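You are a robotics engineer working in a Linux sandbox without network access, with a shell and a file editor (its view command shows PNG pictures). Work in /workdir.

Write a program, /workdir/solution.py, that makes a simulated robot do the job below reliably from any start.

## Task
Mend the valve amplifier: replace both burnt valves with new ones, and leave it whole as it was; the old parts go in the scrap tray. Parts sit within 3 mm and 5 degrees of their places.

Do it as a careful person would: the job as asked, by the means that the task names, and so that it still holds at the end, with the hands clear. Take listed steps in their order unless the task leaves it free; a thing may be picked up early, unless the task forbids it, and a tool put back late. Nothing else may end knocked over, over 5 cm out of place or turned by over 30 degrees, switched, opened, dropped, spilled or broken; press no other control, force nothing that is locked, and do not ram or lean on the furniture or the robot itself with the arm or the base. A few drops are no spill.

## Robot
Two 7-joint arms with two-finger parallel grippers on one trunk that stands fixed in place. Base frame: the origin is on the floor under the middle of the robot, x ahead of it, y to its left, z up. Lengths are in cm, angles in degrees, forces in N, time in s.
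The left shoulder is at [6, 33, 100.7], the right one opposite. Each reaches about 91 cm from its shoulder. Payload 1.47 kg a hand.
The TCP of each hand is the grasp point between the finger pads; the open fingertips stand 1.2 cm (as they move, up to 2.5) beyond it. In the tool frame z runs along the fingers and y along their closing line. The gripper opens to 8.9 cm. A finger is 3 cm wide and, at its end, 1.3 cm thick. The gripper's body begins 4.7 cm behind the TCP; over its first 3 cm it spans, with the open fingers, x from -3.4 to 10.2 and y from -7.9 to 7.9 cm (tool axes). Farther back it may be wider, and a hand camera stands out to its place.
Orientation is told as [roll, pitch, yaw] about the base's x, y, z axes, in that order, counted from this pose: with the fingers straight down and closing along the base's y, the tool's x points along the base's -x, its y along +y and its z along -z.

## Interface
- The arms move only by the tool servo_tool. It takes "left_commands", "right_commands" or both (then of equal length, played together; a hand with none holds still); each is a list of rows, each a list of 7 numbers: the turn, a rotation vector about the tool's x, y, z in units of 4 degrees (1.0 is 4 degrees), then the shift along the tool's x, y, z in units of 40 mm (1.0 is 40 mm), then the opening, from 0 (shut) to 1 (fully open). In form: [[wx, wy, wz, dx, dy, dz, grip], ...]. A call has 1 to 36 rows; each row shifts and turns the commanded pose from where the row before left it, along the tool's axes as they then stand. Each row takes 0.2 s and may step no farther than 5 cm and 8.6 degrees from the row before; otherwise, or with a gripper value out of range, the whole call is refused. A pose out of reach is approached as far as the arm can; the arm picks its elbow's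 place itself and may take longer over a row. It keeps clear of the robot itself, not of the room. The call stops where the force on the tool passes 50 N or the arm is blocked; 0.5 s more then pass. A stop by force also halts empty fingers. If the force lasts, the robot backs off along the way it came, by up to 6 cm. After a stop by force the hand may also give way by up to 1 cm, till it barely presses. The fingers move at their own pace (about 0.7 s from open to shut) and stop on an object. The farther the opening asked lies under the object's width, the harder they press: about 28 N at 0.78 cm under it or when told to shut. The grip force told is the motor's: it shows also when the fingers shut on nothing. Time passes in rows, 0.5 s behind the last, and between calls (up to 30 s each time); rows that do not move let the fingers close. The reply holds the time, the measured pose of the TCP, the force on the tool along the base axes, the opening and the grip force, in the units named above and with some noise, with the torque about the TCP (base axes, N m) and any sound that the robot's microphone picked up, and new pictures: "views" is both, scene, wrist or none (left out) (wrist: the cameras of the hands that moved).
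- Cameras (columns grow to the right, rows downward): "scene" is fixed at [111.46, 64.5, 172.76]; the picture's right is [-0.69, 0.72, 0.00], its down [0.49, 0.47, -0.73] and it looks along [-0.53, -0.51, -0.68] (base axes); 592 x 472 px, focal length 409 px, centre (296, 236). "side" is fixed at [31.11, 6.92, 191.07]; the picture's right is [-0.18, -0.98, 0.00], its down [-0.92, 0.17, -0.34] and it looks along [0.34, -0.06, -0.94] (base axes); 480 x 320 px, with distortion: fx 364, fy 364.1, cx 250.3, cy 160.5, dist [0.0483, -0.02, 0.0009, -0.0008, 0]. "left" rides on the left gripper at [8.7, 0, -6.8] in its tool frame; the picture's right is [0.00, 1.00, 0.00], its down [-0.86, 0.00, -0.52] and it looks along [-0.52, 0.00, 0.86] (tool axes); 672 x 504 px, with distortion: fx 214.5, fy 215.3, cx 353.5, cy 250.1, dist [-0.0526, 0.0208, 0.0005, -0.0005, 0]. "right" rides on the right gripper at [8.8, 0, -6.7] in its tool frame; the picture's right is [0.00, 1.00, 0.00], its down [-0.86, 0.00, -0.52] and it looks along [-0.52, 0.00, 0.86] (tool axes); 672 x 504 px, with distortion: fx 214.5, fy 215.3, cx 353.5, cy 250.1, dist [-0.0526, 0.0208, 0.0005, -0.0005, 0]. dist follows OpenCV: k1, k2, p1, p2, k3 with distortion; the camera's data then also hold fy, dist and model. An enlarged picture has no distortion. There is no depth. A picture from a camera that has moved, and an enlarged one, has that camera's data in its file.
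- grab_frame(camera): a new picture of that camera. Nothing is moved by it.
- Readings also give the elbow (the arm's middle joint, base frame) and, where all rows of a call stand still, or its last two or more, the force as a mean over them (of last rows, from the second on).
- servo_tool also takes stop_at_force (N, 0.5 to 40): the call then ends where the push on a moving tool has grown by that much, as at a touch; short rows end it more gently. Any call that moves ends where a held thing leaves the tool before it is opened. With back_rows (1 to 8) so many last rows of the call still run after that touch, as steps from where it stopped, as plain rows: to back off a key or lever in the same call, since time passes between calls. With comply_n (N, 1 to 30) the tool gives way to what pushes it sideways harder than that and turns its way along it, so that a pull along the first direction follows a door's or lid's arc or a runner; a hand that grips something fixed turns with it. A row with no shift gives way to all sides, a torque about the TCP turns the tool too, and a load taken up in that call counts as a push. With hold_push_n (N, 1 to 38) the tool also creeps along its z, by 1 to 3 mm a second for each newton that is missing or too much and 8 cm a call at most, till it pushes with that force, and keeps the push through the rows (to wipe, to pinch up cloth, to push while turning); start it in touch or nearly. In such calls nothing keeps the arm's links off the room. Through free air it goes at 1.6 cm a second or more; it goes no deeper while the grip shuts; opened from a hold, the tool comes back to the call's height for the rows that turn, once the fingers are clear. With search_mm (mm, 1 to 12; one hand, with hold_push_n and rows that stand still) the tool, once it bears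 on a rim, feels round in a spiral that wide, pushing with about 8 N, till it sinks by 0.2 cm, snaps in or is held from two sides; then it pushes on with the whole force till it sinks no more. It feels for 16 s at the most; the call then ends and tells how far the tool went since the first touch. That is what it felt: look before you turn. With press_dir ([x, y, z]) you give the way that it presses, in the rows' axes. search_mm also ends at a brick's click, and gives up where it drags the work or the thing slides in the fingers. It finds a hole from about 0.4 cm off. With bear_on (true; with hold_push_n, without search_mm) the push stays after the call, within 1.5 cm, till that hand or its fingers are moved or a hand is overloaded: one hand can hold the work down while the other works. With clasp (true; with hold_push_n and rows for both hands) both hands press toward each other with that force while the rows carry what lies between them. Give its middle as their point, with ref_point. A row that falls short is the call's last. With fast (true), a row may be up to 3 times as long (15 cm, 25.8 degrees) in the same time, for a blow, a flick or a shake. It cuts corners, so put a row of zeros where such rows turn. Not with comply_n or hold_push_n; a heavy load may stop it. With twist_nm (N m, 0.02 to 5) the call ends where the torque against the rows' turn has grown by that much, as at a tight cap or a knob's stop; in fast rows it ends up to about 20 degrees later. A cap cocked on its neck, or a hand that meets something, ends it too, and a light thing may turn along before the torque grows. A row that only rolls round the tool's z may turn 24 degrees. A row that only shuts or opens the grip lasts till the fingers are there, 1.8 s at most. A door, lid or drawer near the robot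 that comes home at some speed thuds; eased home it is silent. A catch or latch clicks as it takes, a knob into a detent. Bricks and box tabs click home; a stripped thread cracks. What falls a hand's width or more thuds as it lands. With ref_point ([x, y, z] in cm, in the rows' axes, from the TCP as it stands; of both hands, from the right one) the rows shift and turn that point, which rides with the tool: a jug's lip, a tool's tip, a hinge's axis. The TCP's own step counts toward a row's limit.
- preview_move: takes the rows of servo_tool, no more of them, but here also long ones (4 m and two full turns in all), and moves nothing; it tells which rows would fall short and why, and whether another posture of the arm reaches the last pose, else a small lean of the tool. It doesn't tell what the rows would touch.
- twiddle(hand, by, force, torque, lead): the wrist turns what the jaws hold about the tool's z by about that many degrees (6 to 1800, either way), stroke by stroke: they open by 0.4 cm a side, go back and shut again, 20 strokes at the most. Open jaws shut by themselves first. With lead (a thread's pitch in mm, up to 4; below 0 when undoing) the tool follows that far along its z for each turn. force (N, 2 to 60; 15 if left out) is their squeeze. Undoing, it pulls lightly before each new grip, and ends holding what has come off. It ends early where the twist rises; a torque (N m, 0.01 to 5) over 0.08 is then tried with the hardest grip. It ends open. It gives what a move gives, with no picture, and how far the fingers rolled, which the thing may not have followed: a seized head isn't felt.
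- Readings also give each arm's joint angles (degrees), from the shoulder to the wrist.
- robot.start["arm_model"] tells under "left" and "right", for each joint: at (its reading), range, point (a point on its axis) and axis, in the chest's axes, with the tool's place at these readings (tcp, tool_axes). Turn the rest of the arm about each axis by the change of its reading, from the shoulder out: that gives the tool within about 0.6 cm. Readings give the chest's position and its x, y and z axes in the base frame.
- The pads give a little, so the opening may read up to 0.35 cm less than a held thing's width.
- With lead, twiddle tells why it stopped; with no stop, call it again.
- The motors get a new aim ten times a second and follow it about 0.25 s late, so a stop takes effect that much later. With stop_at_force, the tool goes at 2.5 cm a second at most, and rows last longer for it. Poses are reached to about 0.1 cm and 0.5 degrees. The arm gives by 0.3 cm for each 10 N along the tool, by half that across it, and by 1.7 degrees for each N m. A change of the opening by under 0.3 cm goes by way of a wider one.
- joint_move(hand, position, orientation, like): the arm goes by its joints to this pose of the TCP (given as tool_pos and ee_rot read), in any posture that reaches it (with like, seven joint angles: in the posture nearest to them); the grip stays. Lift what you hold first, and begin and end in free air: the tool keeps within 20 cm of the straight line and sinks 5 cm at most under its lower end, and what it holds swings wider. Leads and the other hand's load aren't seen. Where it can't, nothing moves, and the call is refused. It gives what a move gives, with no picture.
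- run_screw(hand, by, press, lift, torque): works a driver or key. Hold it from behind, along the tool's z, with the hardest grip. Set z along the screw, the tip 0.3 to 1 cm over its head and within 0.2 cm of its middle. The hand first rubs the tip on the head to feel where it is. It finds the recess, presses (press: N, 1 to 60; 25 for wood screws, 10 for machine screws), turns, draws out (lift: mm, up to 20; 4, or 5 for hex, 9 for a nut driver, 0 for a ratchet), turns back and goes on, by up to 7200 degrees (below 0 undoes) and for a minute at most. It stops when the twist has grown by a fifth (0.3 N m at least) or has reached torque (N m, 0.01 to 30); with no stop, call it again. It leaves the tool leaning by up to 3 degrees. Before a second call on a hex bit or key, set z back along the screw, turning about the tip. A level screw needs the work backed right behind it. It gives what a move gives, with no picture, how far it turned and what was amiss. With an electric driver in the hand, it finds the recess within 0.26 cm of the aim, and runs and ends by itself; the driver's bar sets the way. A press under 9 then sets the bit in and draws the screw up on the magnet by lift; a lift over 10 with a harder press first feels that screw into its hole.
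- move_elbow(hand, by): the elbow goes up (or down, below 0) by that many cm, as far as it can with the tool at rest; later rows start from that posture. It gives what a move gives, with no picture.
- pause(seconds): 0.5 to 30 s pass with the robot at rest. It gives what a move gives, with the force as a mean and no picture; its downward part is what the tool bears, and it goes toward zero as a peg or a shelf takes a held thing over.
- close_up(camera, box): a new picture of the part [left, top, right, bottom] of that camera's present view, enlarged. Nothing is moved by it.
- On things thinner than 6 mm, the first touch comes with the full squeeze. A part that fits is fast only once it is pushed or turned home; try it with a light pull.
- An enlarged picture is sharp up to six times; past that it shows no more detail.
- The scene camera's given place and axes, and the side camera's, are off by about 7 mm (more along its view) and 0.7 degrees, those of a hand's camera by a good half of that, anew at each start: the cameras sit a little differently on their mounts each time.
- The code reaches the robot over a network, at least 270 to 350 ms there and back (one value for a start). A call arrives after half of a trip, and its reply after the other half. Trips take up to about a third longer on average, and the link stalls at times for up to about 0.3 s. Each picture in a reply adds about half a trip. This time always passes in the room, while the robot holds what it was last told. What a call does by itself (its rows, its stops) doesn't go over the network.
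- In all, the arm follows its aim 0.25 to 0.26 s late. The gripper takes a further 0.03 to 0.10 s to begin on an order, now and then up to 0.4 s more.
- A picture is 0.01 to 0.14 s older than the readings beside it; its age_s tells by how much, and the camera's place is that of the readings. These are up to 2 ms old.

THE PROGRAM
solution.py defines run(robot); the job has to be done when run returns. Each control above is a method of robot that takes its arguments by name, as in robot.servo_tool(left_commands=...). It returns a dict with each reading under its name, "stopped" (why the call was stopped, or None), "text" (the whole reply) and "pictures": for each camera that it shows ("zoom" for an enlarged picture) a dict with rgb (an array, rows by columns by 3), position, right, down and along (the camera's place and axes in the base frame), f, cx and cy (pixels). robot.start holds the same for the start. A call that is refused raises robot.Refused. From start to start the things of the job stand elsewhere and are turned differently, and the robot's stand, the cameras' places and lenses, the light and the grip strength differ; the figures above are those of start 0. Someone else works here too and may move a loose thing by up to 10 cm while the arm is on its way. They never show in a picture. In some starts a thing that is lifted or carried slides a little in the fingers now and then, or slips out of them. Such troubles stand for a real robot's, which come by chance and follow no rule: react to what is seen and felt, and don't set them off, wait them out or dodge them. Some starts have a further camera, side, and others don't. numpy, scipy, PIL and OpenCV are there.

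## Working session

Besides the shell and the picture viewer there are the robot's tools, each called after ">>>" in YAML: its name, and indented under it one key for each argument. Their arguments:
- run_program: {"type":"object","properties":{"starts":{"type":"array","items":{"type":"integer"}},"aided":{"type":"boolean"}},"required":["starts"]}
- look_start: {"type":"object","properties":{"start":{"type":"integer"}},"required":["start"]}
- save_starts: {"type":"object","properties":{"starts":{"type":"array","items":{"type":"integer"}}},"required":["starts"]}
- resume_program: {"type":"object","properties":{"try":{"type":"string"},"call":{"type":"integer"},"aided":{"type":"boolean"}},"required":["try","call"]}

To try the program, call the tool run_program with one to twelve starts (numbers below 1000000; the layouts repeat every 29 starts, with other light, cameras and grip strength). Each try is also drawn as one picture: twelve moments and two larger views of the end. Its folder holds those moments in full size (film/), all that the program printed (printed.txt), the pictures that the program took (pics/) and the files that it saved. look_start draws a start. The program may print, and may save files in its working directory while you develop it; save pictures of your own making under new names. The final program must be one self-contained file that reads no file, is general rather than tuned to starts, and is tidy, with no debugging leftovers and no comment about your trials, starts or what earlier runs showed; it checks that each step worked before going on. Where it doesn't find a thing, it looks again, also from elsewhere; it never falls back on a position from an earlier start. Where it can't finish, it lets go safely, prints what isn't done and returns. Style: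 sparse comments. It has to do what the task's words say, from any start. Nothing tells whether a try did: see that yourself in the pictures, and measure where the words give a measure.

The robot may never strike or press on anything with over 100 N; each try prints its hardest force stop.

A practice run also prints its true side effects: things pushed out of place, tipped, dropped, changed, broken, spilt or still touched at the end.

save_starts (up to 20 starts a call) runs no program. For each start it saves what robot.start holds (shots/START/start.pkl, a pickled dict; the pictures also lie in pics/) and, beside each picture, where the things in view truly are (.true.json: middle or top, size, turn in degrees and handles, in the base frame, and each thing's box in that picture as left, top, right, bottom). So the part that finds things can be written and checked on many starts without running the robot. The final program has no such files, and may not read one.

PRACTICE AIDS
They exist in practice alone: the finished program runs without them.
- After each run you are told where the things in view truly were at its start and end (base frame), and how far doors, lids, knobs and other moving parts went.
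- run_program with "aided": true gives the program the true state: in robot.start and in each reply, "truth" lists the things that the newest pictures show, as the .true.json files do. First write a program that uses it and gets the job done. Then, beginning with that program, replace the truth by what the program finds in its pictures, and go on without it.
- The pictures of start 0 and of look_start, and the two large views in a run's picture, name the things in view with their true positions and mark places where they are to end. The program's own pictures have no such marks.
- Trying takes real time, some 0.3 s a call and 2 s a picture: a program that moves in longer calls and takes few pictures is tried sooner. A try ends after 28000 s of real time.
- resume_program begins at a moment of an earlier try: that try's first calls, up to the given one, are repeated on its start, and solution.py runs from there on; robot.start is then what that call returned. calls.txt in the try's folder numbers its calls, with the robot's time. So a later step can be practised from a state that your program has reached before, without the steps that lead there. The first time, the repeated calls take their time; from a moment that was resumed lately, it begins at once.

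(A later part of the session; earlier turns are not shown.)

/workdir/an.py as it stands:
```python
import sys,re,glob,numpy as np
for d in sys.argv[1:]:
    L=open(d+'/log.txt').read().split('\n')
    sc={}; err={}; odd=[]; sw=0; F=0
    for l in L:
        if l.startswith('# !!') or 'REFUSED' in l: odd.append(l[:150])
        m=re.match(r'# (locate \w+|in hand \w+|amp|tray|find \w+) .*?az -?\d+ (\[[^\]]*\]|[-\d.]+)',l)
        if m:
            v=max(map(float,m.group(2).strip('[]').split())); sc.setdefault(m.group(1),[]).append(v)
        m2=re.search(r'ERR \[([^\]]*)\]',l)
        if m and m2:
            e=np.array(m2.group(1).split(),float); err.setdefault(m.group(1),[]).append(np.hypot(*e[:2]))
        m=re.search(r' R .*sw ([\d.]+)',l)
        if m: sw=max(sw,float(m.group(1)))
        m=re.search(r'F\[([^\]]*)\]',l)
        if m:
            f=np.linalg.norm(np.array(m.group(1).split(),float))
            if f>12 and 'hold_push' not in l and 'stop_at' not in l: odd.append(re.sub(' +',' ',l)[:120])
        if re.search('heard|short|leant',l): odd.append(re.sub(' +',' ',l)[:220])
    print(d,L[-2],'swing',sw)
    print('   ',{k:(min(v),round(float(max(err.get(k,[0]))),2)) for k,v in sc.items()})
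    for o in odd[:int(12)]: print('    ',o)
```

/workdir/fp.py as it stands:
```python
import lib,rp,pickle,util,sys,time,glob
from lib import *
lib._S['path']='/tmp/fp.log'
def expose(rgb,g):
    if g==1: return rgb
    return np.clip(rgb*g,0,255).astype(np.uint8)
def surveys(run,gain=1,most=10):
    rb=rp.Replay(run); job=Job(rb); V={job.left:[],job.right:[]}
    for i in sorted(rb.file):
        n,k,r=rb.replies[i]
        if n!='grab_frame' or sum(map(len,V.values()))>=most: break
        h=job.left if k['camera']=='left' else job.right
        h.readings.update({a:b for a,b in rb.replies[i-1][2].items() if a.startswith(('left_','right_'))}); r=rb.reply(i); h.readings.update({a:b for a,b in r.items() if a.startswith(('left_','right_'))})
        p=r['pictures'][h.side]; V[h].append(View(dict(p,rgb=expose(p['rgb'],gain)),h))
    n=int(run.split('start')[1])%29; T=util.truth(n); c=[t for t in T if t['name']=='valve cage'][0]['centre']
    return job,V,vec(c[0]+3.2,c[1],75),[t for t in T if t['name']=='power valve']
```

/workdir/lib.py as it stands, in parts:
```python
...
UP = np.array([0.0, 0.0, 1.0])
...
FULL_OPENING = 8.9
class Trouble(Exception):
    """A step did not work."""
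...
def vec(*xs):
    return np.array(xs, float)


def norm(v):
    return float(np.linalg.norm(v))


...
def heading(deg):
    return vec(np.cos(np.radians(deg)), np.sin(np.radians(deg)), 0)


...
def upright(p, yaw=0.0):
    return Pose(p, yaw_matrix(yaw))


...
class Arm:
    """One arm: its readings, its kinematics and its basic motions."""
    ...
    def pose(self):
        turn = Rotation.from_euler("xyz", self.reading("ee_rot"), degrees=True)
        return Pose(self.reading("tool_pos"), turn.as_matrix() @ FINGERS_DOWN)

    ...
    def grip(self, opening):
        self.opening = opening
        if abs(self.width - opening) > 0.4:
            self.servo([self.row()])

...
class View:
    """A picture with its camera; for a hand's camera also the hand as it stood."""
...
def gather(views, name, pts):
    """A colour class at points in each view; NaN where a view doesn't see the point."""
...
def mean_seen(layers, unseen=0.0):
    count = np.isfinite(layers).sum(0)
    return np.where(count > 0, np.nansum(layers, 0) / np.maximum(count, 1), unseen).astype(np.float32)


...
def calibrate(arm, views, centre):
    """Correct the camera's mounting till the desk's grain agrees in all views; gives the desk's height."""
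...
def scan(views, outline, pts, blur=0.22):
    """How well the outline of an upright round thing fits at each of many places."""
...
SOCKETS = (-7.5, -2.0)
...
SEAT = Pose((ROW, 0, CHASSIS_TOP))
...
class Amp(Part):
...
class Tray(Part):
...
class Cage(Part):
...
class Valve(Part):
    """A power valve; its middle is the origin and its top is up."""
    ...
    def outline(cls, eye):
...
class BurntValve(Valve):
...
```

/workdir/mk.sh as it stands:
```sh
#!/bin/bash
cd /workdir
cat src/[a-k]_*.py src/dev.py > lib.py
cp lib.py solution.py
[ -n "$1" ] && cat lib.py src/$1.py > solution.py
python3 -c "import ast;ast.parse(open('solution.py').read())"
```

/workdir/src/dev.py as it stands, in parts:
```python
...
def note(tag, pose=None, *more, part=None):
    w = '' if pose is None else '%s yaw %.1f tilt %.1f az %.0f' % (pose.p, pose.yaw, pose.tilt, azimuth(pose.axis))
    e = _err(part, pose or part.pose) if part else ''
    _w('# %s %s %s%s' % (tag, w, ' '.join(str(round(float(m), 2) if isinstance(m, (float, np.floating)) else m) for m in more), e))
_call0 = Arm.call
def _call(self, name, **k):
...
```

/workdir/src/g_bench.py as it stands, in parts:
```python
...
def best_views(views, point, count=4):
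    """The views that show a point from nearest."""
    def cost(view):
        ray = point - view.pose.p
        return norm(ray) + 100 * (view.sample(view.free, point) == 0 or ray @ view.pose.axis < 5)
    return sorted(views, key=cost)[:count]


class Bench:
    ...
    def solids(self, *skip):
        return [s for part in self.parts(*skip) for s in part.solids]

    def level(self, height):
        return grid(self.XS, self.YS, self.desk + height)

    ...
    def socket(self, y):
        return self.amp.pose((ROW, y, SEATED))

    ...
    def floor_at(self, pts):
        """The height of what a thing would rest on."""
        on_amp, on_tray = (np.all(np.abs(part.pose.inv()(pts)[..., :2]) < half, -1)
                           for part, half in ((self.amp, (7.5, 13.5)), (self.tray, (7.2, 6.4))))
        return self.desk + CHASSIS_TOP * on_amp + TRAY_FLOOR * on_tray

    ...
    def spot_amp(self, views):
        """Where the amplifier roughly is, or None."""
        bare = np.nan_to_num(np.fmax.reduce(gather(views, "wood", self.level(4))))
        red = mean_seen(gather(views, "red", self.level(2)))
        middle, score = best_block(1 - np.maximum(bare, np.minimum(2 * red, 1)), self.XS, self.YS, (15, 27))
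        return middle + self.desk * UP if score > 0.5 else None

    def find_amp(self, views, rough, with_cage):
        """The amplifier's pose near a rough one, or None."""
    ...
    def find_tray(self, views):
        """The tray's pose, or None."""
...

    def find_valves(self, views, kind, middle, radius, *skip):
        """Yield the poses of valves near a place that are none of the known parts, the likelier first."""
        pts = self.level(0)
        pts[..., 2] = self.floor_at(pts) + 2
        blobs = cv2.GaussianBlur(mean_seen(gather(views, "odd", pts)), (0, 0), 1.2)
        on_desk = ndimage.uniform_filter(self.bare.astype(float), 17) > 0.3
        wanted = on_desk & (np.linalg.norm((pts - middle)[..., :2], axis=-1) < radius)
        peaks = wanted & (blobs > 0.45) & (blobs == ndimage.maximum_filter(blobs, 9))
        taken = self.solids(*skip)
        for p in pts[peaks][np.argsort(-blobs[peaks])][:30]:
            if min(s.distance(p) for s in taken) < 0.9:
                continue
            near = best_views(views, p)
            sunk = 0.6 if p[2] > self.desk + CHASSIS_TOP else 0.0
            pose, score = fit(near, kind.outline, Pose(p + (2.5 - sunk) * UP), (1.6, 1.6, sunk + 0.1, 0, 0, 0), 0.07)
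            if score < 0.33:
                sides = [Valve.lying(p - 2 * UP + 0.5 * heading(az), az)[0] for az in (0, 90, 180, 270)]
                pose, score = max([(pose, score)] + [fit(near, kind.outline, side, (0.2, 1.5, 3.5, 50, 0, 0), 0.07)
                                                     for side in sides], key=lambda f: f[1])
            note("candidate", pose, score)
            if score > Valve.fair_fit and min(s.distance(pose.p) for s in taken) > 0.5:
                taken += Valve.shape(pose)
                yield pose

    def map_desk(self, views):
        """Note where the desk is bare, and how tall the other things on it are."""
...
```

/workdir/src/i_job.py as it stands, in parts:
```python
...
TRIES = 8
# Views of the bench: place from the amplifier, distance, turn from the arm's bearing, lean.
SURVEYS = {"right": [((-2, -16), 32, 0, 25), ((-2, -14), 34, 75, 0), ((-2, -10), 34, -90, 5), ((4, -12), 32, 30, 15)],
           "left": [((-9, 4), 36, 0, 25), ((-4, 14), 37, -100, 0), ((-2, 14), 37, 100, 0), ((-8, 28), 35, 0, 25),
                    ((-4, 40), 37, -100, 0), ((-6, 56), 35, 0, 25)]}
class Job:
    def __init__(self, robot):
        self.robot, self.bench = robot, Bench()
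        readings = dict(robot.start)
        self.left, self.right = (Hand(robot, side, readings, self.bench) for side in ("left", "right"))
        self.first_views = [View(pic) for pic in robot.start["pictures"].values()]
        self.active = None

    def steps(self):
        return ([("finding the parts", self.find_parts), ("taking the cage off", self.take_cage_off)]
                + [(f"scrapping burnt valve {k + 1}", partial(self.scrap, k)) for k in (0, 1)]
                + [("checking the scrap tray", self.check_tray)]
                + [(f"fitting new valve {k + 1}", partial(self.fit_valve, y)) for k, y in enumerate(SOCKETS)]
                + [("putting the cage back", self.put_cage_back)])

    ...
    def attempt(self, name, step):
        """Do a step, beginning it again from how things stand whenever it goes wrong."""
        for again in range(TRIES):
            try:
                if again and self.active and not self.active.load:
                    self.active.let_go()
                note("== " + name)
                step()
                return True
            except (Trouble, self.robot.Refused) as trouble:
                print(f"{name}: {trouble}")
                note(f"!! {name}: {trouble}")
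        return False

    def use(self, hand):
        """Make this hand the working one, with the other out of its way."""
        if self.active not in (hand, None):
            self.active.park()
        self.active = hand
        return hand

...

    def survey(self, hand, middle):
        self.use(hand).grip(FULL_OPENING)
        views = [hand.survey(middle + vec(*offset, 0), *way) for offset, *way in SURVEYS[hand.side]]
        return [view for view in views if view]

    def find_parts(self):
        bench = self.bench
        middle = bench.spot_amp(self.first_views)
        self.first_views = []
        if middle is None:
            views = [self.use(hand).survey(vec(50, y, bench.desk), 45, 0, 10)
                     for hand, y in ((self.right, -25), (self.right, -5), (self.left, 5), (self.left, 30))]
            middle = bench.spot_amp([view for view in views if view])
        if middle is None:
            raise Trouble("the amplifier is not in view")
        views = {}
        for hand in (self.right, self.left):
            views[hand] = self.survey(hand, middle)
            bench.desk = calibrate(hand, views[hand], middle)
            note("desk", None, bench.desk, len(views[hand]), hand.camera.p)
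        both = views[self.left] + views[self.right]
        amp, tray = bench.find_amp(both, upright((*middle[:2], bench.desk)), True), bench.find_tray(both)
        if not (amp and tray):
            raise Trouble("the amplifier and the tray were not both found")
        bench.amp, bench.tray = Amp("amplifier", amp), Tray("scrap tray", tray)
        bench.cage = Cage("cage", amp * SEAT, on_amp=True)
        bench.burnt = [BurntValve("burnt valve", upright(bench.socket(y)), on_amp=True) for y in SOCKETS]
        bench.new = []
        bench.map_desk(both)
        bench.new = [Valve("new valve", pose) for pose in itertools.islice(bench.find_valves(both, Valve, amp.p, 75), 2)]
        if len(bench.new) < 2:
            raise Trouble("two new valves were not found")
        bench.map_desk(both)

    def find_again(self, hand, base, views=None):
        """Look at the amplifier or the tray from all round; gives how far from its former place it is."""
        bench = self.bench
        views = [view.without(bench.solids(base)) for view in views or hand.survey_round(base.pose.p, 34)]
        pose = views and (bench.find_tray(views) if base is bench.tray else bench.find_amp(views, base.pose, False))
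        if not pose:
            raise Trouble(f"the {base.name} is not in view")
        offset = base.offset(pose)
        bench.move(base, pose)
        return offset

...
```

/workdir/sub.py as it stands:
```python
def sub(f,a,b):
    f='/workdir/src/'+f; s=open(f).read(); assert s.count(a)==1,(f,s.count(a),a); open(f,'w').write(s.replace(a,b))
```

```bash
cd /workdir && cat sub.py && python3 - <<'EOF'
from sub import sub
sub('g_bench.py','''    def find_valves(self, views, kind, middle, radius, *skip):
        """Yield the poses of valves near a place that are none of the known parts, the likelier first."""
        pts = self.level(0)
        pts[..., 2] = self.floor_at(pts) + 2
        blobs = cv2.GaussianBlur(mean_seen(gather(views, "odd", pts)), (0, 0), 1.2)
        on_desk = ndimage.uniform_filter(self.bare.astype(float), 17) > 0.3
        wanted = on_desk & (np.linalg.norm((pts - middle)[..., :2], axis=-1) < radius)
        peaks = wanted & (blobs > 0.45) & (blobs == ndimage.maximum_filter(blobs, 9))
        taken = self.solids(*skip)
        for p in pts[peaks][np.argsort(-blobs[peaks])][:30]:
''','''    def valve_spots(self, views, kind, middle, radius):
        """Yield places where a valve may be: first by its colour, then by its upright outline."""
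        pts = self.level(0)
        pts[..., 2] = self.floor_at(pts) + 2
        far = np.linalg.norm((pts - middle)[..., :2], axis=-1)
        desk = ndimage.uniform_filter(self.bare.astype(float), 17)

        def peaks(score, wanted, most):
            wanted = wanted & (score == ndimage.maximum_filter(score, 9))
            return pts[wanted][np.argsort(-score[wanted])][:most]

        blobs = cv2.GaussianBlur(mean_seen(gather(views, "odd", pts)), (0, 0), 1.2)
        yield from peaks(blobs, (blobs > 0.45) & (desk > 0.3) & (far < radius), 30)
        fits, wanted = np.zeros(far.shape), (desk > 0.1) & (far < min(radius, 55))
        fits[wanted] = scan(best_views(views, middle, 8), kind.outline, pts[wanted] + 2.5 * UP)
        yield from peaks(fits, fits > 0.27, 8)

    def find_valves(self, views, kind, middle, radius, *skip):
        """Yield the poses of valves near a place that are none of the known parts, the likelier first."""
        taken = self.solids(*skip)
        for p in self.valve_spots(views, kind, middle, radius):
''')
sub('i_job.py','''        self.first_views = [View(pic) for pic in robot.start["pictures"].values()]
        self.active = None

    def steps(self):
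        return ([("finding the parts", self.find_parts), ("taking the cage off", self.take_cage_off)]
''','''        self.views = [View(pic) for pic in robot.start["pictures"].values()]
        self.active, self.round = None, 0

    def steps(self):
        return ([("finding the amplifier and the tray", self.find_amp_and_tray)]
                + [("finding the new valves", self.find_new_valves), ("taking the cage off", self.take_cage_off)]
''')
sub('i_job.py','''        for again in range(TRIES):
            try:
                if again and self.active and not self.active.load:
''','''        for again in range(TRIES):
            self.round = again
            try:
                if again and self.active and not self.active.load:
''')
sub('i_job.py','''            except (Trouble, self.robot.Refused) as trouble:
                print(f"{name}: {trouble}")
                note(f"!! {name}: {trouble}")
''','''            except Exception as trouble:
                print(f"{name}: {trouble}")
                note_trouble(name, trouble)
''')
a=open('src/i_job.py').read()
i=a.index('    def survey(self, hand, middle):'); j=a.index('    def find_again(')
a=a[:i]+'''    def survey(self, hand, middle):
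        """Pictures of the hand's side of the bench, from other places in each round."""
        self.use(hand).grip(FULL_OPENING)
        middle = middle + 6 * min(self.round, 1) * heading(45 + 135 * self.round)
        views = [hand.survey(middle + vec(*offset, 0), *way) for offset, *way in SURVEYS[hand.side]]
        return [view for view in views if view]

    def find_amp_and_tray(self):
        bench = self.bench
        if self.round:
            self.views += filter(None, [self.use(hand).survey(vec(50, y, bench.desk), 45, 0, 10) for hand, y in
                                        ((self.right, -25), (self.right, -5), (self.left, 5), (self.left, 30))])
        middle = bench.spot_amp(self.views)
        if middle is None:
            raise Trouble("the amplifier is not in view")
        views = []
        for hand in (self.right, self.left):
            its_views = self.survey(hand, middle)
            bench.desk = calibrate(hand, its_views, middle)
            note("desk", None, bench.desk, len(its_views), hand.camera.p)
            views += its_views
        amp, tray = bench.find_amp(views, upright((*middle[:2], bench.desk)), True), bench.find_tray(views)
        if not (amp and tray):
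            raise Trouble("they were not both found")
        bench.amp, bench.tray = Amp("amplifier", amp), Tray("scrap tray", tray)
        bench.cage = Cage("cage", amp * SEAT, on_amp=True)
        bench.burnt = [BurntValve("burnt valve", upright(bench.socket(y)), on_amp=True) for y in SOCKETS]
        self.views = views

    def find_new_valves(self):
        bench = self.bench
        views = self.survey(self.left, bench.amp.pose.p) if self.round else self.views
        bench.map_desk(views)
        found = bench.find_valves(views, Valve, bench.amp.pose.p, 75)
        bench.new += [Valve("new valve", pose) for pose in itertools.islice(found, 2 - len(bench.new))]
        if len(bench.new) < 2:
            raise Trouble("they were not both found")
        bench.map_desk(views)

'''+a[j:]
open('src/i_job.py','w').write(a)
sub('dev.py','''_call0 = Arm.call''','''def note_trouble(name, trouble):
    import traceback
    note('!! %s: %s' % (name, trouble) + ('' if isinstance(trouble, Trouble) else ' BUG ' + traceback.format_exc()))
_call0 = Arm.call''')
EOF
./mk.sh; ls runs | tail -12; cat > t102.py <<'EOF'
from fp import *
for run in sys.argv[1:]:
  for gain in (1,0.6,1.4):
    job,V,A,true=surveys(run,gain); b=job.bench; t=time.time()
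    try:
        views=[]
        for h in (job.right,job.left):
            b.desk=calibrate(h,V[h],A); views+=V[h]
        amp=b.find_amp(views,upright((A[0]+1,A[1]-1,b.desk)),True); tray=b.find_tray(views)
        b.amp,b.tray=Amp('amplifier',amp),Tray('scrap tray',tray); b.cage=Cage('cage',amp*SEAT,on_amp=True)
        b.burnt=[BurntValve("burnt valve", upright(b.socket(y)), on_amp=True) for y in SOCKETS]
        job.views=views; job.find_new_valves()
        print(run[-9:],gain,'desk %.2f'%b.desk,(amp.p-A).round(2),[round(min(norm(v.pose.p-t['centre']) for t in true),2) for v in b.new],'%.0fs'%(time.time()-t),flush=True)
    except Exception as e: print(run[-9:],gain,'FAIL',repr(e),len(V[job.left]),len(V[job.right]),flush=True)
EOF
python3 t102.py runs/019_*102
```

```text
def sub(f,a,b):
    f='/workdir/src/'+f; s=open(f).read(); assert s.count(a)==1,(f,s.count(a),a); open(f,'w').write(s.replace(a,b))
017_start1
017_start3
018_start1
018_start27
018_start36
018_start52
019_start102
019_start104
019_start109
019_start111
019_start115
019_start58
_start102 1 desk 75.05 [-0.02 -0.01  0.05] [0.04, 0.07] 93s
_start102 0.6 desk 75.05 [-0.02 -0.    0.05] [0.05, 0.07] 72s
_start102 1.4 desk 75.05 [-0.02 -0.01  0.05] [0.04, 0.07] 67s
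```

```bash
cd /workdir && (python3 dry.py 'range(0,8)' 'events=0.05' > /tmp/d1.txt 2>&1 & python3 dry.py '[24,27,15,22,28,13]' 'events=0.05' > /tmp/d2.txt 2>&1; wait); cut -c1-260 /tmp/d1.txt /tmp/d2.txt
```

```text
0 OK  [59.8 -2. ] calls 133 pics 49 21s   
1 OK  [ 59.8 -12. ] calls 132 pics 49 28s   
2 OK  [59.8 -7. ] calls 132 pics 49 22s   
3 OK  [44.8 -7. ] calls 142 pics 52 24s  ['scrapping burnt valve 2: the scrap tray has been moved'] 
4 OK  [59.8 -2. ] calls 132 pics 49 19s   
5 OK  [54.8 -2. ] calls 147 pics 53 21s  ['fitting new valve 2: the new valve is not where it was'] 
6 OK  [49.8 -7. ] calls 141 pics 52 26s  ['scrapping burnt valve 1: the scrap tray has been moved'] 
7 OK  [44.8 -2. ] calls 134 pics 49 19s   
24 OK  [54.8 -2. ] calls 144 pics 53 23s  ['fitting new valve 1: the new valve is not where it was'] 
27 OK  [64.8 -2. ] calls 150 pics 53 35s  ['fitting new valve 1: the new valve is not where it was'] 
15 OK  [54.8 -2. ] calls 144 pics 53 21s  ['fitting new valve 2: the new valve is not where it was'] 
22 OK  [64.8 -7. ] calls 132 pics 49 28s   
28 OK  [ 54.8 -12. ] calls 135 pics 49 21s {'other hand': 3.1}  
13 OK  [64.8 -2. ] calls 135 pics 49 24s   
```

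>>> run_program:
  starts: [58,102,109,0,200,201]
  aided: true

```text
start 58: the program ran to its end; ended at 506 s after 271 calls; force stops 0; side effects: none; picture: runs/022_start58/film.png
truly, at the start (base frame, cm): valve cage middle [56.6, -2.0, 86.2], turned -90.0 degrees; small valve middle [56.6, 6.1, 83.0], turned -90.0 degrees; small valve middle [56.6, 1.4, 83.0], turned -90.0 degrees; power valve middle [62.2, 29.2, 79.5], turned 70.0 degrees; power valve middle [65.0, 18.0, 76.6], turned 95.0 degrees; burnt valve middle [56.6, -4.0, 83.9], turned -90.0 degrees; burnt valve middle [56.6, -9.5, 83.9], turned -90.0 degrees; scrap tray top [58.0, -26.5, 75.4], turned -90.0 degrees; valve amplifier treble knob middle [51.5, -8.2, 77.6], turned to 150.0 degrees (shut 0.0, open 300.0); valve amplifier bass knob middle [51.5, -4.1, 77.6], turned to 150.0 degrees (shut 0.0, open 300.0); valve amplifier gain knob middle [51.5, 0.1, 77.6], turned to 150.0 degrees (shut 0.0, open 300.0); valve amplifier middle [59.8, -2.0, 80.8], turned -90.0 degrees; scrap tray middle [58.0, -26.5, 76.5], turned -90.0 degrees; valve holder middle [53.4, 24.4, 76.3], turned -75.0 degrees
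truly, at the end (base frame, cm): valve cage middle [56.7, -2.0, 86.2], turned -90.0 degrees; small valve middle [56.6, 6.1, 83.0], turned -90.0 degrees; small valve middle [56.6, 1.4, 83.0], turned -90.0 degrees; power valve middle [56.6, -4.0, 83.9], turned 9.0 degrees; power valve middle [56.6, -9.5, 83.9], turned 17.0 degrees; burnt valve middle [61.0, -23.7, 79.9], turned -138.0 degrees; burnt valve middle [55.5, -29.3, 79.9], turned -105.0 degrees; scrap tray top [58.0, -26.5, 75.4], turned -90.0 degrees
truly, parts that move: valve amplifier treble knob turns from 0 (shut) to 300 (open) degrees: 150 at the start, 150 to 150 on the way, 150 at the end; valve amplifier bass knob turns from 0 (shut) to 300 (open) degrees: 150 at the start, 150 to 150 on the way, 150 at the end; valve amplifier gain knob turns from 0 (shut) to 300 (open) degrees: 150 at the start, 150 to 150 on the way, 150 at the end; amplifier power button slides from 0 (shut) to 2 (open) mm: -0 at the start, -0 to -0 on the way, -0 at the end; channel four fader slides from 0 (shut) to 56 (open) mm: -0 at the start, -0 to -0 on the way, -0 at the end; main fader slides from 0 (shut) to 56 (open) mm: 40 at the start, 40 to 40 on the way, 40 at the end; channel three fader slides from 0 (shut) to 56 (open) mm: 28 at the start, 28 to 28 on the way, 28 at the end; channel two fader slides from 0 (shut) to 56 (open) mm: -0 at the start, -0 to -0 on the way, -0 at the end
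fitting new valve 1: the valve did not go home
putting the cage back: the cage slipped out of the fingers
The amplifier is mended.

start 102: the program ran to its end; ended at 390 s after 207 calls; force stops 0; side effects: none; picture: runs/022_start102/film.png
truly, at the start (base frame, cm): valve cage middle [51.6, -2.0, 86.2], turned -90.0 degrees; small valve middle [51.6, 6.1, 83.0], turned -90.0 degrees; small valve middle [51.6, 1.4, 83.0], turned -90.0 degrees; power valve middle [40.6, 21.7, 79.5], turned 157.0 degrees; power valve middle [55.7, 18.4, 79.5], turned -101.0 degrees; burnt valve middle [51.6, -4.0, 83.9], turned -90.0 degrees; burnt valve middle [51.6, -9.5, 83.9], turned -90.0 degrees; scrap tray top [53.0, -26.5, 75.4], turned -90.0 degrees; valve amplifier treble knob middle [46.5, -8.2, 77.6], turned to 150.0 degrees (shut 0.0, open 300.0); valve amplifier bass knob middle [46.5, -4.1, 77.6], turned to 150.0 degrees (shut 0.0, open 300.0); scrap tray middle [53.0, -26.5, 76.5], turned -90.0 degrees; valve amplifier gain knob middle [46.5, 0.1, 77.6], turned to 150.0 degrees (shut 0.0, open 300.0); valve amplifier middle [54.8, -2.0, 80.8], turned -90.0 degrees; valve holder middle [45.8, 25.0, 76.3], turned -91.0 degrees
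truly, at the end (base frame, cm): valve cage middle [51.7, -2.0, 86.2], turned -90.0 degrees; small valve middle [51.6, 6.1, 83.0], turned -90.0 degrees; small valve middle [51.6, 1.4, 83.0], turned -90.0 degrees; power valve middle [51.6, -4.0, 83.9], turned 113.0 degrees; power valve middle [51.6, -9.5, 83.9], turned -101.0 degrees; burnt valve middle [56.0, -23.5, 79.9], turned -90.0 degrees; burnt valve middle [50.4, -29.1, 79.9], turned -135.0 degrees; scrap tray top [53.0, -26.5, 75.4], turned -90.0 degrees; valve holder middle [45.8, 25.0, 76.3], turned -91.0 degrees
truly, parts that move: valve amplifier treble knob turns from 0 (shut) to 300 (open) degrees: 150 at the start, 150 to 150 on the way, 150 at the end; valve amplifier bass knob turns from 0 (shut) to 300 (open) degrees: 150 at the start, 150 to 150 on the way, 150 at the end; valve amplifier gain knob turns from 0 (shut) to 300 (open) degrees: 150 at the start, 150 to 150 on the way, 150 at the end; channel four fader slides from 0 (shut) to 56 (open) mm: -0 at the start, -0 to -0 on the way, -0 at the end; main fader slides from 0 (shut) to 56 (open) mm: 40 at the start, 40 to 40 on the way, 40 at the end; channel three fader slides from 0 (shut) to 56 (open) mm: 28 at the start, 28 to 28 on the way, 28 at the end; channel two fader slides from 0 (shut) to 56 (open) mm: -0 at the start, -0 to -0 on the way, -0 at the end; channel one fader slides from 0 (shut) to 56 (open) mm: 4 at the start, 4 to 4 on the way, 4 at the end
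The amplifier is mended.

start 109: the program ran to its end; ended at 399 s after 205 calls; force stops 0; side effects: none; picture: runs/022_start109/film.png
truly, at the start (base frame, cm): valve cage middle [61.6, -7.0, 86.2], turned -90.0 degrees; small valve middle [61.6, 1.1, 83.0], turned -90.0 degrees; small valve middle [61.6, -3.6, 83.0], turned -90.0 degrees; power valve middle [53.3, 23.5, 79.5], turned -47.0 degrees; power valve middle [73.3, 27.5, 79.5], turned -35.0 degrees; burnt valve middle [61.6, -9.0, 83.9], turned -90.0 degrees; burnt valve middle [61.6, -14.5, 83.9], turned -90.0 degrees; scrap tray top [63.0, -31.5, 75.4], turned -90.0 degrees; valve amplifier treble knob middle [56.5, -13.2, 77.6], turned to 150.0 degrees (shut 0.0, open 300.0); valve amplifier bass knob middle [56.5, -9.1, 77.6], turned to 150.0 degrees (shut 0.0, open 300.0); valve amplifier gain knob middle [56.5, -4.9, 77.6], turned to 150.0 degrees (shut 0.0, open 300.0); scrap tray middle [63.0, -31.5, 76.5], turned -90.0 degrees; valve amplifier middle [64.8, -7.0, 80.8], turned -90.0 degrees
truly, at the end (base frame, cm): valve cage middle [61.6, -7.0, 86.2], turned -90.0 degrees; power valve middle [61.6, -14.5, 83.9], turned -57.0 degrees; power valve middle [61.6, -9.0, 83.9], turned -110.0 degrees; burnt valve middle [66.2, -28.3, 79.9], turned -108.0 degrees; burnt valve middle [60.6, -34.2, 79.9], turned -150.0 degrees; scrap tray top [63.0, -31.5, 75.4], turned -90.0 degrees
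truly, parts that move: valve amplifier treble knob turns from 0 (shut) to 300 (open) degrees: 150 at the start, 150 to 150 on the way, 150 at the end; valve amplifier bass knob turns from 0 (shut) to 300 (open) degrees: 150 at the start, 150 to 150 on the way, 150 at the end; valve amplifier gain knob turns from 0 (shut) to 300 (open) degrees: 150 at the start, 150 to 150 on the way, 150 at the end; channel four fader slides from 0 (shut) to 56 (open) mm: -0 at the start, -0 to -0 on the way, -0 at the end; main fader slides from 0 (shut) to 56 (open) mm: 40 at the start, 40 to 40 on the way, 40 at the end; channel three fader slides from 0 (shut) to 56 (open) mm: 28 at the start, 28 to 28 on the way, 28 at the end; channel two fader slides from 0 (shut) to 56 (open) mm: -0 at the start, -0 to -0 on the way, -0 at the end; channel one fader slides from 0 (shut) to 56 (open) mm: 4 at the start, 4 to 4 on the way, 4 at the end
The amplifier is mended.

start 0: the program ran to its end; ended at 394 s after 209 calls; force stops 0; side effects: none; picture: runs/022_start0/film.png
truly, at the start (base frame, cm): valve cage middle [56.6, -2.0, 86.2], turned -90.0 degrees; small valve middle [56.6, 6.1, 83.0], turned -90.0 degrees; small valve middle [56.6, 1.4, 83.0], turned -90.0 degrees; power valve middle [62.2, 29.2, 79.5], turned 70.0 degrees; power valve middle [65.0, 18.0, 76.6], turned 95.0 degrees; burnt valve middle [56.6, -4.0, 83.9], turned -90.0 degrees; burnt valve middle [56.6, -9.5, 83.9], turned -90.0 degrees; scrap tray top [58.0, -26.5, 75.4], turned -90.0 degrees; valve amplifier treble knob middle [51.5, -8.2, 77.6], turned to 150.0 degrees (shut 0.0, open 300.0); valve amplifier bass knob middle [51.5, -4.1, 77.6], turned to 150.0 degrees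 (shut 0.0, open 300.0); valve amplifier gain knob middle [51.5, 0.1, 77.6], turned to 150.0 degrees (shut 0.0, open 300.0); valve amplifier middle [59.8, -2.0, 80.8], turned -90.0 degrees; scrap tray middle [58.0, -26.5, 76.5], turned -90.0 degrees
truly, at the end (base frame, cm): valve cage middle [56.7, -2.1, 86.2], turned -90.0 degrees; small valve middle [56.6, 6.1, 83.0], turned -90.0 degrees; small valve middle [56.6, 1.4, 83.0], turned -90.0 degrees; power valve middle [56.6, -4.0, 83.9], turned 14.0 degrees; power valve middle [56.6, -9.5, 83.9], turned -8.0 degrees; burnt valve middle [61.0, -23.6, 79.9], turned -92.0 degrees; burnt valve middle [55.5, -29.1, 79.9], turned -135.0 degrees; scrap tray top [58.0, -26.5, 75.4], turned -90.0 degrees
truly, parts that move: valve amplifier treble knob turns from 0 (shut) to 300 (open) degrees: 150 at the start, 150 to 150 on the way, 150 at the end; valve amplifier bass knob turns from 0 (shut) to 300 (open) degrees: 150 at the start, 150 to 150 on the way, 150 at the end; valve amplifier gain knob turns from 0 (shut) to 300 (open) degrees: 150 at the start, 150 to 150 on the way, 150 at the end; channel four fader slides from 0 (shut) to 56 (open) mm: -0 at the start, -0 to -0 on the way, -0 at the end; main fader slides from 0 (shut) to 56 (open) mm: 40 at the start, 40 to 40 on the way, 40 at the end; channel three fader slides from 0 (shut) to 56 (open) mm: 28 at the start, 28 to 28 on the way, 28 at the end; channel two fader slides from 0 (shut) to 56 (open) mm: -0 at the start, -0 to -0 on the way, -0 at the end; channel one fader slides from 0 (shut) to 56 (open) mm: 4 at the start, 4 to 4 on the way, 4 at the end
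The amplifier is mended.

start 200: the program ran to its end; ended at 393 s after 207 calls; force stops 0; side effects: none; picture: runs/022_start200/film.png
truly, at the start (base frame, cm): valve cage middle [51.6, -2.0, 86.2], turned -90.0 degrees; small valve middle [51.6, 6.1, 83.0], turned -90.0 degrees; small valve middle [51.6, 1.4, 83.0], turned -90.0 degrees; power valve middle [60.1, 18.1, 79.5], turned -113.0 degrees; power valve middle [59.1, 24.7, 79.5], turned -1.0 degrees; burnt valve middle [51.6, -4.0, 83.9], turned -90.0 degrees; burnt valve middle [51.6, -9.5, 83.9], turned -90.0 degrees; scrap tray top [53.0, -26.5, 75.4], turned -90.0 degrees; valve holder middle [49.0, 23.0, 76.3], turned -90.0 degrees; valve amplifier gain knob middle [46.5, 0.1, 77.6], turned to 150.0 degrees (shut 0.0, open 300.0); valve amplifier treble knob middle [46.5, -8.2, 77.6], turned to 150.0 degrees (shut 0.0, open 300.0); valve amplifier bass knob middle [46.5, -4.1, 77.6], turned to 150.0 degrees (shut 0.0, open 300.0); valve amplifier middle [54.8, -2.0, 80.8], turned -90.0 degrees; straight instrument plug middle [69.0, 28.3, 75.6], turned 0.0 degrees; scrap tray middle [53.0, -26.5, 76.5], turned -90.0 degrees
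truly, at the end (base frame, cm): valve cage middle [51.6, -1.9, 86.2], turned -90.0 degrees; small valve middle [51.6, 6.1, 83.0], turned -90.0 degrees; small valve middle [51.6, 1.4, 83.0], turned -90.0 degrees; power valve middle [51.6, -9.5, 83.9], turned -112.0 degrees; power valve middle [51.6, -4.0, 83.9], turned -39.0 degrees; burnt valve middle [56.1, -23.5, 79.9], turned -105.0 degrees; burnt valve middle [50.4, -29.0, 79.9], turned -135.0 degrees; scrap tray top [53.0, -26.5, 75.4], turned -90.0 degrees
truly, parts that move: valve amplifier gain knob turns from 0 (shut) to 300 (open) degrees: 150 at the start, 150 to 150 on the way, 150 at the end; valve amplifier treble knob turns from 0 (shut) to 300 (open) degrees: 150 at the start, 150 to 150 on the way, 150 at the end; valve amplifier bass knob turns from 0 (shut) to 300 (open) degrees: 150 at the start, 150 to 150 on the way, 150 at the end; channel four fader slides from 0 (shut) to 56 (open) mm: -0 at the start, -0 to -0 on the way, -0 at the end; main fader slides from 0 (shut) to 56 (open) mm: 40 at the start, 40 to 40 on the way, 40 at the end; channel three fader slides from 0 (shut) to 56 (open) mm: 28 at the start, 28 to 28 on the way, 28 at the end; channel two fader slides from 0 (shut) to 56 (open) mm: -0 at the start, -0 to -0 on the way, -0 at the end; channel one fader slides from 0 (shut) to 56 (open) mm: 4 at the start, 4 to 4 on the way, 4 at the end
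The amplifier is mended.

start 201: the program ran to its end; ended at 392 s after 216 calls; force stops 0; side effects: none; picture: runs/022_start201/film.png
truly, at the start (base frame, cm): valve cage middle [61.6, -2.0, 86.2], turned -90.0 degrees; small valve middle [61.6, 6.1, 83.0], turned -90.0 degrees; small valve middle [61.6, 1.4, 83.0], turned -90.0 degrees; power valve middle [52.9, 31.9, 79.5], turned 117.0 degrees; power valve middle [57.2, 15.1, 76.6], turned 94.0 degrees; burnt valve middle [61.6, -4.0, 83.9], turned -90.0 degrees; burnt valve middle [61.6, -9.5, 83.9], turned -90.0 degrees; scrap tray top [63.0, -26.5, 75.4], turned -90.0 degrees; valve amplifier treble knob middle [56.5, -8.2, 77.6], turned to 150.0 degrees (shut 0.0, open 300.0); valve amplifier bass knob middle [56.5, -4.1, 77.6], turned to 150.0 degrees (shut 0.0, open 300.0); valve amplifier gain knob middle [56.5, 0.1, 77.6], turned to 150.0 degrees (shut 0.0, open 300.0); valve amplifier middle [64.8, -2.0, 80.8], turned -90.0 degrees; scrap tray middle [63.0, -26.5, 76.5], turned -90.0 degrees
truly, at the end (base frame, cm): valve cage middle [61.6, -2.0, 86.2], turned -90.0 degrees; small valve middle [61.6, 1.4, 83.0], turned -90.0 degrees; power valve middle [61.6, -4.0, 83.9], turned 57.0 degrees; power valve middle [61.6, -9.5, 83.9], turned 33.0 degrees; burnt valve middle [65.8, -23.8, 79.9], turned -135.0 degrees; burnt valve middle [60.4, -29.4, 79.9], turned -105.0 degrees; scrap tray top [63.0, -26.5, 75.4], turned -90.0 degrees
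truly, parts that move: valve amplifier treble knob turns from 0 (shut) to 300 (open) degrees: 150 at the start, 150 to 150 on the way, 150 at the end; valve amplifier bass knob turns from 0 (shut) to 300 (open) degrees: 150 at the start, 150 to 150 on the way, 150 at the end; valve amplifier gain knob turns from 0 (shut) to 300 (open) degrees: 150 at the start, 150 to 150 on the way, 150 at the end; amplifier power button slides from 0 (shut) to 2 (open) mm: -0 at the start, -0 to -0 on the way, -0 at the end; channel four fader slides from 0 (shut) to 56 (open) mm: -0 at the start, -0 to -0 on the way, -0 at the end; main fader slides from 0 (shut) to 56 (open) mm: 40 at the start, 40 to 40 on the way, 40 at the end; channel three fader slides from 0 (shut) to 56 (open) mm: 28 at the start, 28 to 28 on the way, 28 at the end; channel two fader slides from 0 (shut) to 56 (open) mm: -0 at the start, -0 to -0 on the way, -0 at the end
fitting new valve 1: the left hand was stopped: stopped in row 6 (left hand): the force on the tool changed by as much as was asked; the commanded pose now lies on the row's line, as far along as the tool got
The amplifier is mended.
```

```bash
cd /workdir && python3 an.py runs/022_* | grep -v -e pop -e snap | cut -c1-330; cat lg.sh; n=$(grep -n '!! fitting' runs/022_start58/log.txt | head -1 | cut -d: -f1); sed -n "$((n-32)),$((n+32))p" runs/022_start58/log.txt | grep -v ' pic ' | sed 's/  */ /g' | cut -c1-210
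```

```text
runs/022_start0 cpu 79 s swing 10.5
    {'find amp': (0.56, 0.0), 'find tray': (0.57, 0.0), 'locate cage': (0.72, 0.07), 'in hand cage': (0.77, 0.1), 'locate burnt': (0.64, 0.09), 'tray': (0.7, 0.15), 'in hand burnt': (0.7, 0.1), 'locate new': (0.72, 0.1), 'in hand new': (0.7, 0.1), 'amp': (0.4, 0.09)}
runs/022_start102 cpu 111 s swing 11.5
    {'find amp': (0.53, 0.0), 'find tray': (0.56, 0.0), 'locate cage': (0.64, 0.08), 'in hand cage': (0.78, 0.09), 'locate burnt': (0.64, 0.13), 'tray': (0.61, 0.41), 'in hand burnt': (0.72, 0.12), 'locate new': (0.68, 0.11), 'in hand new': (0.7, 0.11), 'amp': (0.42, 0.04)}
runs/022_start109 cpu 73 s swing 11.3
    {'find amp': (0.52, 0.0), 'find tray': (0.57, 0.0), 'locate cage': (0.71, 0.06), 'in hand cage': (0.72, 0.09), 'locate burnt': (0.54, 0.11), 'tray': (0.61, 0.37), 'in hand burnt': (0.75, 0.16), 'locate new': (0.74, 0.08), 'in hand new': (0.64, 0.12), 'amp': (0.44, 0.1)}
runs/022_start200 cpu 88 s swing 11.5
    {'find amp': (0.57, 0.0), 'find tray': (0.56, 0.0), 'locate cage': (0.7, 0.11), 'in hand cage': (0.74, 0.13), 'locate burnt': (0.66, 0.08), 'tray': (0.71, 0.43), 'in hand burnt': (0.73, 0.09), 'locate new': (0.7, 0.06), 'in hand new': (0.71, 0.08), 'amp': (0.47, 0.07)}
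runs/022_start201 cpu 88 s swing 10.2
    {'find amp': (0.57, 0.0), 'find tray': (0.63, 0.0), 'locate cage': (0.73, 0.06), 'in hand cage': (0.71, 0.1), 'locate burnt': (0.67, 0.14), 'tray': (0.8, 0.59), 'in hand burnt': (0.71, 0.07), 'locate new': (0.59, 0.12), 'in hand new': (0.61, 0.15), 'amp': (0.4, 0.16)}
     # !! fitting new valve 1: the left hand was stopped: stopped in row 6 (left hand): the force on the tool changed by as much as was asked; the commande
runs/022_start58 cpu 96 s swing 10.6
    {'find amp': (0.59, 0.0), 'find tray': (0.6, 0.0), 'locate cage': (0.73, 0.06), 'in hand cage': (0.73, 0.06), 'locate burnt': (0.65, 0.11), 'tray': (0.76, 0.44), 'in hand burnt': (0.74, 0.07), 'locate new': (0.73, 0.11), 'in hand new': (0.7, 0.49), 'amp': (0.41, 0.16), 'find cage': (0.63, 0.0)}
     # !! fitting new valve 1: the valve did not go home  
     # !! putting the cage back: the cage slipped out of the fingers  
#!/bin/bash
# usage: lg.sh run from-pattern count
grep -v -e candidate -e ' pic ' runs/$1/log.txt | grep -m1 -A${3:-40} -e "$2" | sed -e 's/  */ /g' -e 's/true yaw/ty/' | cut -c1-190
# amp [59.89 -1.92 74.98] yaw -0.3 tilt 0.0 az -0 0.53 0.33 ERR [0.09 0.08 0.01] true yaw -90.0 tilt 0
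# in hand new valve [57.02 -9.54 86.99] yaw 164.8 tilt 4.2 az 160 [0.65 0.65 0.72] [-0.5 0.04 -0.21] ERR [ 0.42 -0.14 -0.21] true yaw -3.0 tilt 0
 136 t262 L servo1 [54.53 -8.77 87.79] az -15 tl 73 w 2.86 F[ 0 -1 0] J3 -12 J7 156 sw 2.2 
 137 t262 L servo1 [54.8 -8.81 87.82] az -15 tl 73 w 2.86 F[ 0 -1 -1] J3 -12 J7 156 sw 2.2 
# in hand new valve [56.76 -9.36 86.03] yaw 165.0 tilt 0.1 az 74 [0.71 0.72 0.72] [-0. 0. -0.] ERR [ 0.46 -0.16 -0.17] true yaw -3.0 tilt 4
 139 t264 L servo1 [54.79 -8.8 87.82] az -15 tl 73 w 2.86 F[0 0 0] J3 -12 J7 156 sw 2.2 
 140 t265 L servo1 [54.73 -8.87 87.92] az -15 tl 73 w 2.86 F[0 0 0] J3 -12 J7 156 sw 2.2 
 141 t268 L servo15 [54.84 -8.88 86.9 ] az -15 tl 73 w 2.86 F[0 1 1] J3 -12 J7 157 sw 2.0 {'stop_at_force': 8} TOUCH 
# in hand new valve [56.81 -9.43 85.12] yaw 165.1 tilt 0.3 az 139 [0.72 0.72 0.72] [ 0. -0. 0.] ERR [ 0.41 -0.13 -0.18] true yaw -3.0 tilt 4
# lowered True [ 0.15 -0.03 1.24] ERR [ 0.41 -0.13 -0.18] true yaw -3.0 tilt 4
 143 t285 L servo3 [54.16 -9.86 86.78] az -15 tl 74 w 2.86 F[1 1 7] J3 -9 J7 156 sw 2.0 {'hold_push_n': 10, 'search_mm': 5} the left tool went since the first touch: [-0.68, -0.99, -0.1]
 144 t286 L servo4 [53.93 -9.91 86.61] az -15 tl 73 w 2.86 F[ 0 -1 5] J3 -9 J7 156 sw 2.0 
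 145 t288 L servo4 [53.92 -9.87 86.62] az -15 tl 73 w 2.86 F[1 0 3] J3 -9 J7 156 sw 2.0 
 146 t290 L servo4 [53.84 -9.84 86.62] az -15 tl 73 w 2.86 F[0 0 3] J3 -9 J7 155 sw 2.0 
 147 t291 L servo4 [53.84 -9.84 86.62] az -15 tl 73 w 2.86 F[1 0 3] J3 -9 J7 155 sw 2.0 
 148 t293 L servo4 [53.84 -9.84 86.63] az -15 tl 73 w 2.86 F[1 1 1] J3 -9 J7 155 sw 2.1 
 149 t294 L servo4 [53.88 -9.76 86.63] az -15 tl 73 w 2.86 F[0 0 0] J3 -9 J7 155 sw 2.1 
 150 t296 L servo3 [53.96 -9.94 86.59] az -15 tl 74 w 2.86 F[-4 2 13] J3 -9 J7 156 sw 2.0 {'hold_push_n': 12} 
 151 t298 L servo4 [53.87 -9.85 86.61] az -15 tl 74 w 2.86 F[ 1 -2 6] J3 -8 J7 156 sw 2.0 
 152 t299 L servo4 [53.86 -9.84 86.61] az -15 tl 73 w 2.86 F[ 0 -1 5] J3 -8 J7 155 sw 2.1 
 153 t301 L servo4 [53.88 -9.85 86.62] az -15 tl 73 w 2.86 F[0 0 4] J3 -8 J7 155 sw 2.1 
 154 t302 L servo4 [53.87 -9.84 86.62] az -15 tl 73 w 2.86 F[1 1 4] J3 -8 J7 155 sw 2.1 
 155 t304 L servo4 [53.82 -9.77 86.6 ] az -15 tl 73 w 2.86 F[ 0 -1 2] J3 -8 J7 155 sw 2.1 
 156 t305 L servo4 [53.79 -9.74 86.61] az -15 tl 73 w 2.86 F[0 0 3] J3 -8 J7 155 sw 2.1 
# in hand new valve [ 55.16 -10.06 85.08] yaw 165.4 tilt 10.9 az -19 [0.56 0.65 0.73] [ 0.62 -0.05 0.26] ERR [ 0.06 0.04 -0.02] true yaw 2.0 tilt 11
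# pushed [-1.49 -0.66 1.2 ] ERR [ 0.06 0.04 -0.02] true yaw 2.0 tilt 11
 158 t309 L servo10 [53.73 -9.74 89.5 ] az -15 tl 73 w 2.86 F[ 0 0 -1] J3 -8 J7 151 sw 2.5 
# !! fitting new valve 1: the valve did not go home 
# == fitting new valve 1 
 159 t312 L servo4 [55.08 -9.45 88.98] az -0 tl 84 w 2.86 F[0 0 0] J3 -7 J7 151 sw 1.4 
 160 t314 L servo1 [54.9 -9.5 88.49] az -0 tl 84 w 2.86 F[ 0 -1 -1] J3 -7 J7 152 sw 1.3 
# amp [59.95 -1.95 74.98] yaw -0.5 tilt 0.0 az -0 0.49 0.11 ERR [0.15 0.05 0.01] true yaw -90.0 tilt 0
# in hand new valve [56.57 -9.5 87.25] yaw 179.7 tilt 0.1 az 99 [0.68 0.71 0.7 ] [-0. 0. -0.] ERR [-0.03 0. 0.05] true yaw 16.0 tilt 0
 163 t317 L servo1 [55.03 -9.5 87.31] az -0 tl 84 w 2.86 F[ 0 0 -1] J3 -7 J7 153 sw 1.2 
 164 t318 L servo1 [55. -9.52 87.26] az 0 tl 84 w 2.86 F[0 2 0] J3 -7 J7 152 sw 1.1 
 165 t322 L servo15 [54.93 -9.52 85.14] az 0 tl 84 w 2.86 F[1 0 0] J3 -6 J7 154 sw 0.9 {'stop_at_force': 8} TOUCH heard: snap
# lowered True [-0.08 -0.08 0.02] ERR [0. 0. 0.] true yaw 17.0 tilt 0
 166 t323 L servo3 [54.93 -9.53 85.14] az 0 tl 84 w 2.86 F[-6 3 15] J3 -6 J7 154 sw 0.9 {'hold_push_n': 12} 
 167 t325 L servo4 [54.93 -9.53 85.14] az 0 tl 84 w 2.86 F[1 1 7] J3 -6 J7 154 sw 0.9 
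 168 t327 L servo4 [54.93 -9.52 85.14] az 0 tl 84 w 2.86 F[ 2 -2 4] J3 -6 J7 154 sw 0.9 
 169 t328 L servo4 [54.93 -9.52 85.14] az 0 tl 84 w 2.86 F[ 0 -1 2] J3 -6 J7 154 sw 0.9 
 170 t330 L servo4 [54.93 -9.52 85.14] az 0 tl 84 w 2.86 F[ 1 -2 3] J3 -6 J7 154 sw 0.9 
 171 t331 L servo4 [54.93 -9.52 85.14] az 0 tl 84 w 2.86 F[ 1 -1 4] J3 -6 J7 154 sw 0.9 
 172 t333 L servo4 [54.94 -9.52 85.14] az 0 tl 84 w 2.86 F[ 1 -1 1] J3 -6 J7 154 sw 0.9 
# in hand new valve [56.61 -9.5 83.91] yaw -179.7 tilt 0.1 az -159 [0.68 0.72 0.61] [0. 0. 0.] ERR [0.01 0. 0.01] true yaw 17.0 tilt 0
# pushed [-0.07 -0.08 0.03] ERR [0.01 0. 0.01] true yaw 17.0 tilt 0
 174 t336 L servo4 [54.94 -9.53 85.14] az 0 tl 84 w 2.86 F[ 1 2 -2] J3 -6 J7 154 sw 0.9 
 175 t337 L servo4 [54.93 -9.52 85.14] az 0 tl 84 w 2.86 F[ 5 0 -6] J3 -6 J7 154 sw 0.9 
# pull 6.0 0.3 0.0
 176 t339 L servo4 [54.93 -9.53 85.14] az 0 tl 84 w 2.86 F[ 2 2 -2] J3 -6 J7 154 sw 0.9 
 177 t340 L servo1 [54.87 -9.52 85.05] az 0 tl 84 w 4.83 F[0 0 1] J3 -6 J7 154 sw 0.9 
 178 t342 L servo5 [54.78 -9.48 91.5 ] az 0 tl 84 w 4.83 F[-1 1 0] J3 -6 J7 148 sw 1.7 
# locate new valve [56.62 -9.49 83.88] yaw 180.0 tilt 0.0 az 0 0.77 ERR [ 0.02 0.01 -0.02] true yaw 17.0 tilt 0
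# == fitting new valve 2 
 180 t345 L servo3 [54.89 -9.54 98.56] az 0 tl 84 w 4.83 F[0 0 0] J3 -6 J7 140 sw 2.6 
 181 t348 L joint [62.21 29.22 96.26] az -0 tl 0 w 4.83 F[1 0 0] J3 -1 J7 3 sw 4.8 
```

```bash
cd /workdir && n=$(grep -n '!! fitting' runs/022_start201/log.txt | head -1 | cut -d: -f1); sed -n "$((n-12)),$((n+22))p" runs/022_start201/log.txt | grep -v ' pic ' | sed 's/  */ /g' | cut -c1-200
```

```text
# locate burnt valve [ 60.37 -29.37 79.92] yaw -135.0 tilt 0.0 az 132 0.77 ERR [-0.03 0.03 0.02] true yaw -105.0 tilt 0
# locate burnt valve [ 65.84 -23.67 79.92] yaw -165.0 tilt 0.0 az 28 0.86 ERR [0.04 0.13 0.02] true yaw -135.0 tilt 0
# == fitting new valve 1 
 116 t218 R servo1 [ 63.84 -25.49 96.49] az 51 tl 10 w 4.84 F[-1 0 -1] J3 -4 J7 -51 sw 9.9 
 117 t220 R joint [ 34.99 -32.99 118.73] az 0 tl 0 w 4.84 F[0 0 0] J3 11 J7 -8 sw 7.0 
 118 t223 L joint [53.9 14.24 96.65] az 14 tl 52 w 4.56 F[1 0 1] J3 8 J7 109 sw 6.2 
 119 t225 L servo5 [53.95 14.27 82.4 ] az 14 tl 52 w 4.78 F[ 0 -1 1] J3 9 J7 142 sw 4.3 
# locate new valve [57.21 15.05 76.58] yaw -0.0 tilt 91.9 az -166 0.62 ERR [ 0.01 -0.05 -0.02] true yaw 94.0 tilt 92
 121 t227 L servo1 [53.93 14.29 82.28] az 14 tl 52 w 4.78 F[ 0 0 -1] J3 9 J7 142 sw 4.3 
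 122 t229 L servo9 [53.92 14.22 80.67] az 14 tl 52 w 4.78 F[-2 0 2] J3 9 J7 145 sw 4.2 {'stop_at_force': 5} TOUCH 
# !! fitting new valve 1: the left hand was stopped: stopped in row 6 (left hand): the force on the tool changed by as much as was asked; the commanded pose now lies on the row's line, as far along as
 123 t230 L servo2 [53.86 14.21 83.6 ] az 14 tl 52 w 4.49 F[-1 0 0] J3 9 J7 139 sw 4.5 
# == fitting new valve 1 
 124 t232 L servo1 [53.91 14.22 83.84] az 14 tl 52 w 4.75 F[0 0 0] J3 9 J7 139 sw 4.5 
 125 t233 L servo1 [53.98 14.2 82.35] az 14 tl 52 w 4.75 F[0 0 0] J3 9 J7 141 sw 4.3 
# locate new valve [57.21 15.12 76.59] yaw 0.0 tilt 91.9 az -166 0.62 ERR [ 0.01 0.02 -0.01] true yaw 94.0 tilt 92
 127 t235 L servo1 [53.95 14.34 82.34] az 14 tl 52 w 4.75 F[ 0 -1 0] J3 9 J7 141 sw 4.4 
 128 t238 L servo9 [53.87 14.29 77.95] az 13 tl 52 w 4.75 F[ 1 0 -1] J3 9 J7 149 sw 4.0 {'stop_at_force': 5} 
# locate new valve [57.16 15.05 76.54] yaw 0.0 tilt 91.9 az -167 0.59 ERR [-0.04 -0.05 -0.06] true yaw 94.0 tilt 92
 130 t240 L servo1 [53.87 14.32 77.97] az 13 tl 52 w 4.75 F[-1 -1 0] J3 9 J7 149 sw 4.0 
 131 t241 L servo1 [53.87 14.32 77.97] az 13 tl 52 w 4.75 F[ 1 -1 0] J3 9 J7 149 sw 4.0 
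 132 t242 L servo1 [53.87 14.33 77.96] az 13 tl 52 w 2.90 F[ 0 0 -1] J3 9 J7 149 sw 4.0 
 133 t244 L servo5 [53.87 14.27 80.93] az 13 tl 52 w 2.90 F[1 1 0] J3 9 J7 144 sw 4.3 
# in hand new valve [57.14 15.04 79.51] yaw 18.7 tilt 91.9 az -167 [0.64 0.69 0.69] [ 0. -0. 0.] ERR [-0.06 -0.06 0.01] true yaw 94.0 tilt 92
 135 t250 L servo2 [53.77 14.26 85.14] az 13 tl 52 w 2.90 F[-1 0 0] J3 9 J7 136 sw 4.6 
 136 t258 L servo36 [ 60.43 -10.58 90.99] az 225 tl 40 w 2.90 F[-1 0 0] J3 26 J7 -71 sw 1.0 
 137 t259 L servo1 [ 60.46 -10.52 90.53] az 225 tl 40 w 2.90 F[ 1 0 -1] J3 26 J7 -70 sw 1.0 
# amp [64.64 -2. 75.02] yaw -0.0 tilt 0.0 az -0 0.54 0.16 ERR [-0.16 -0. 0.05] true yaw -90.0 tilt 0
```

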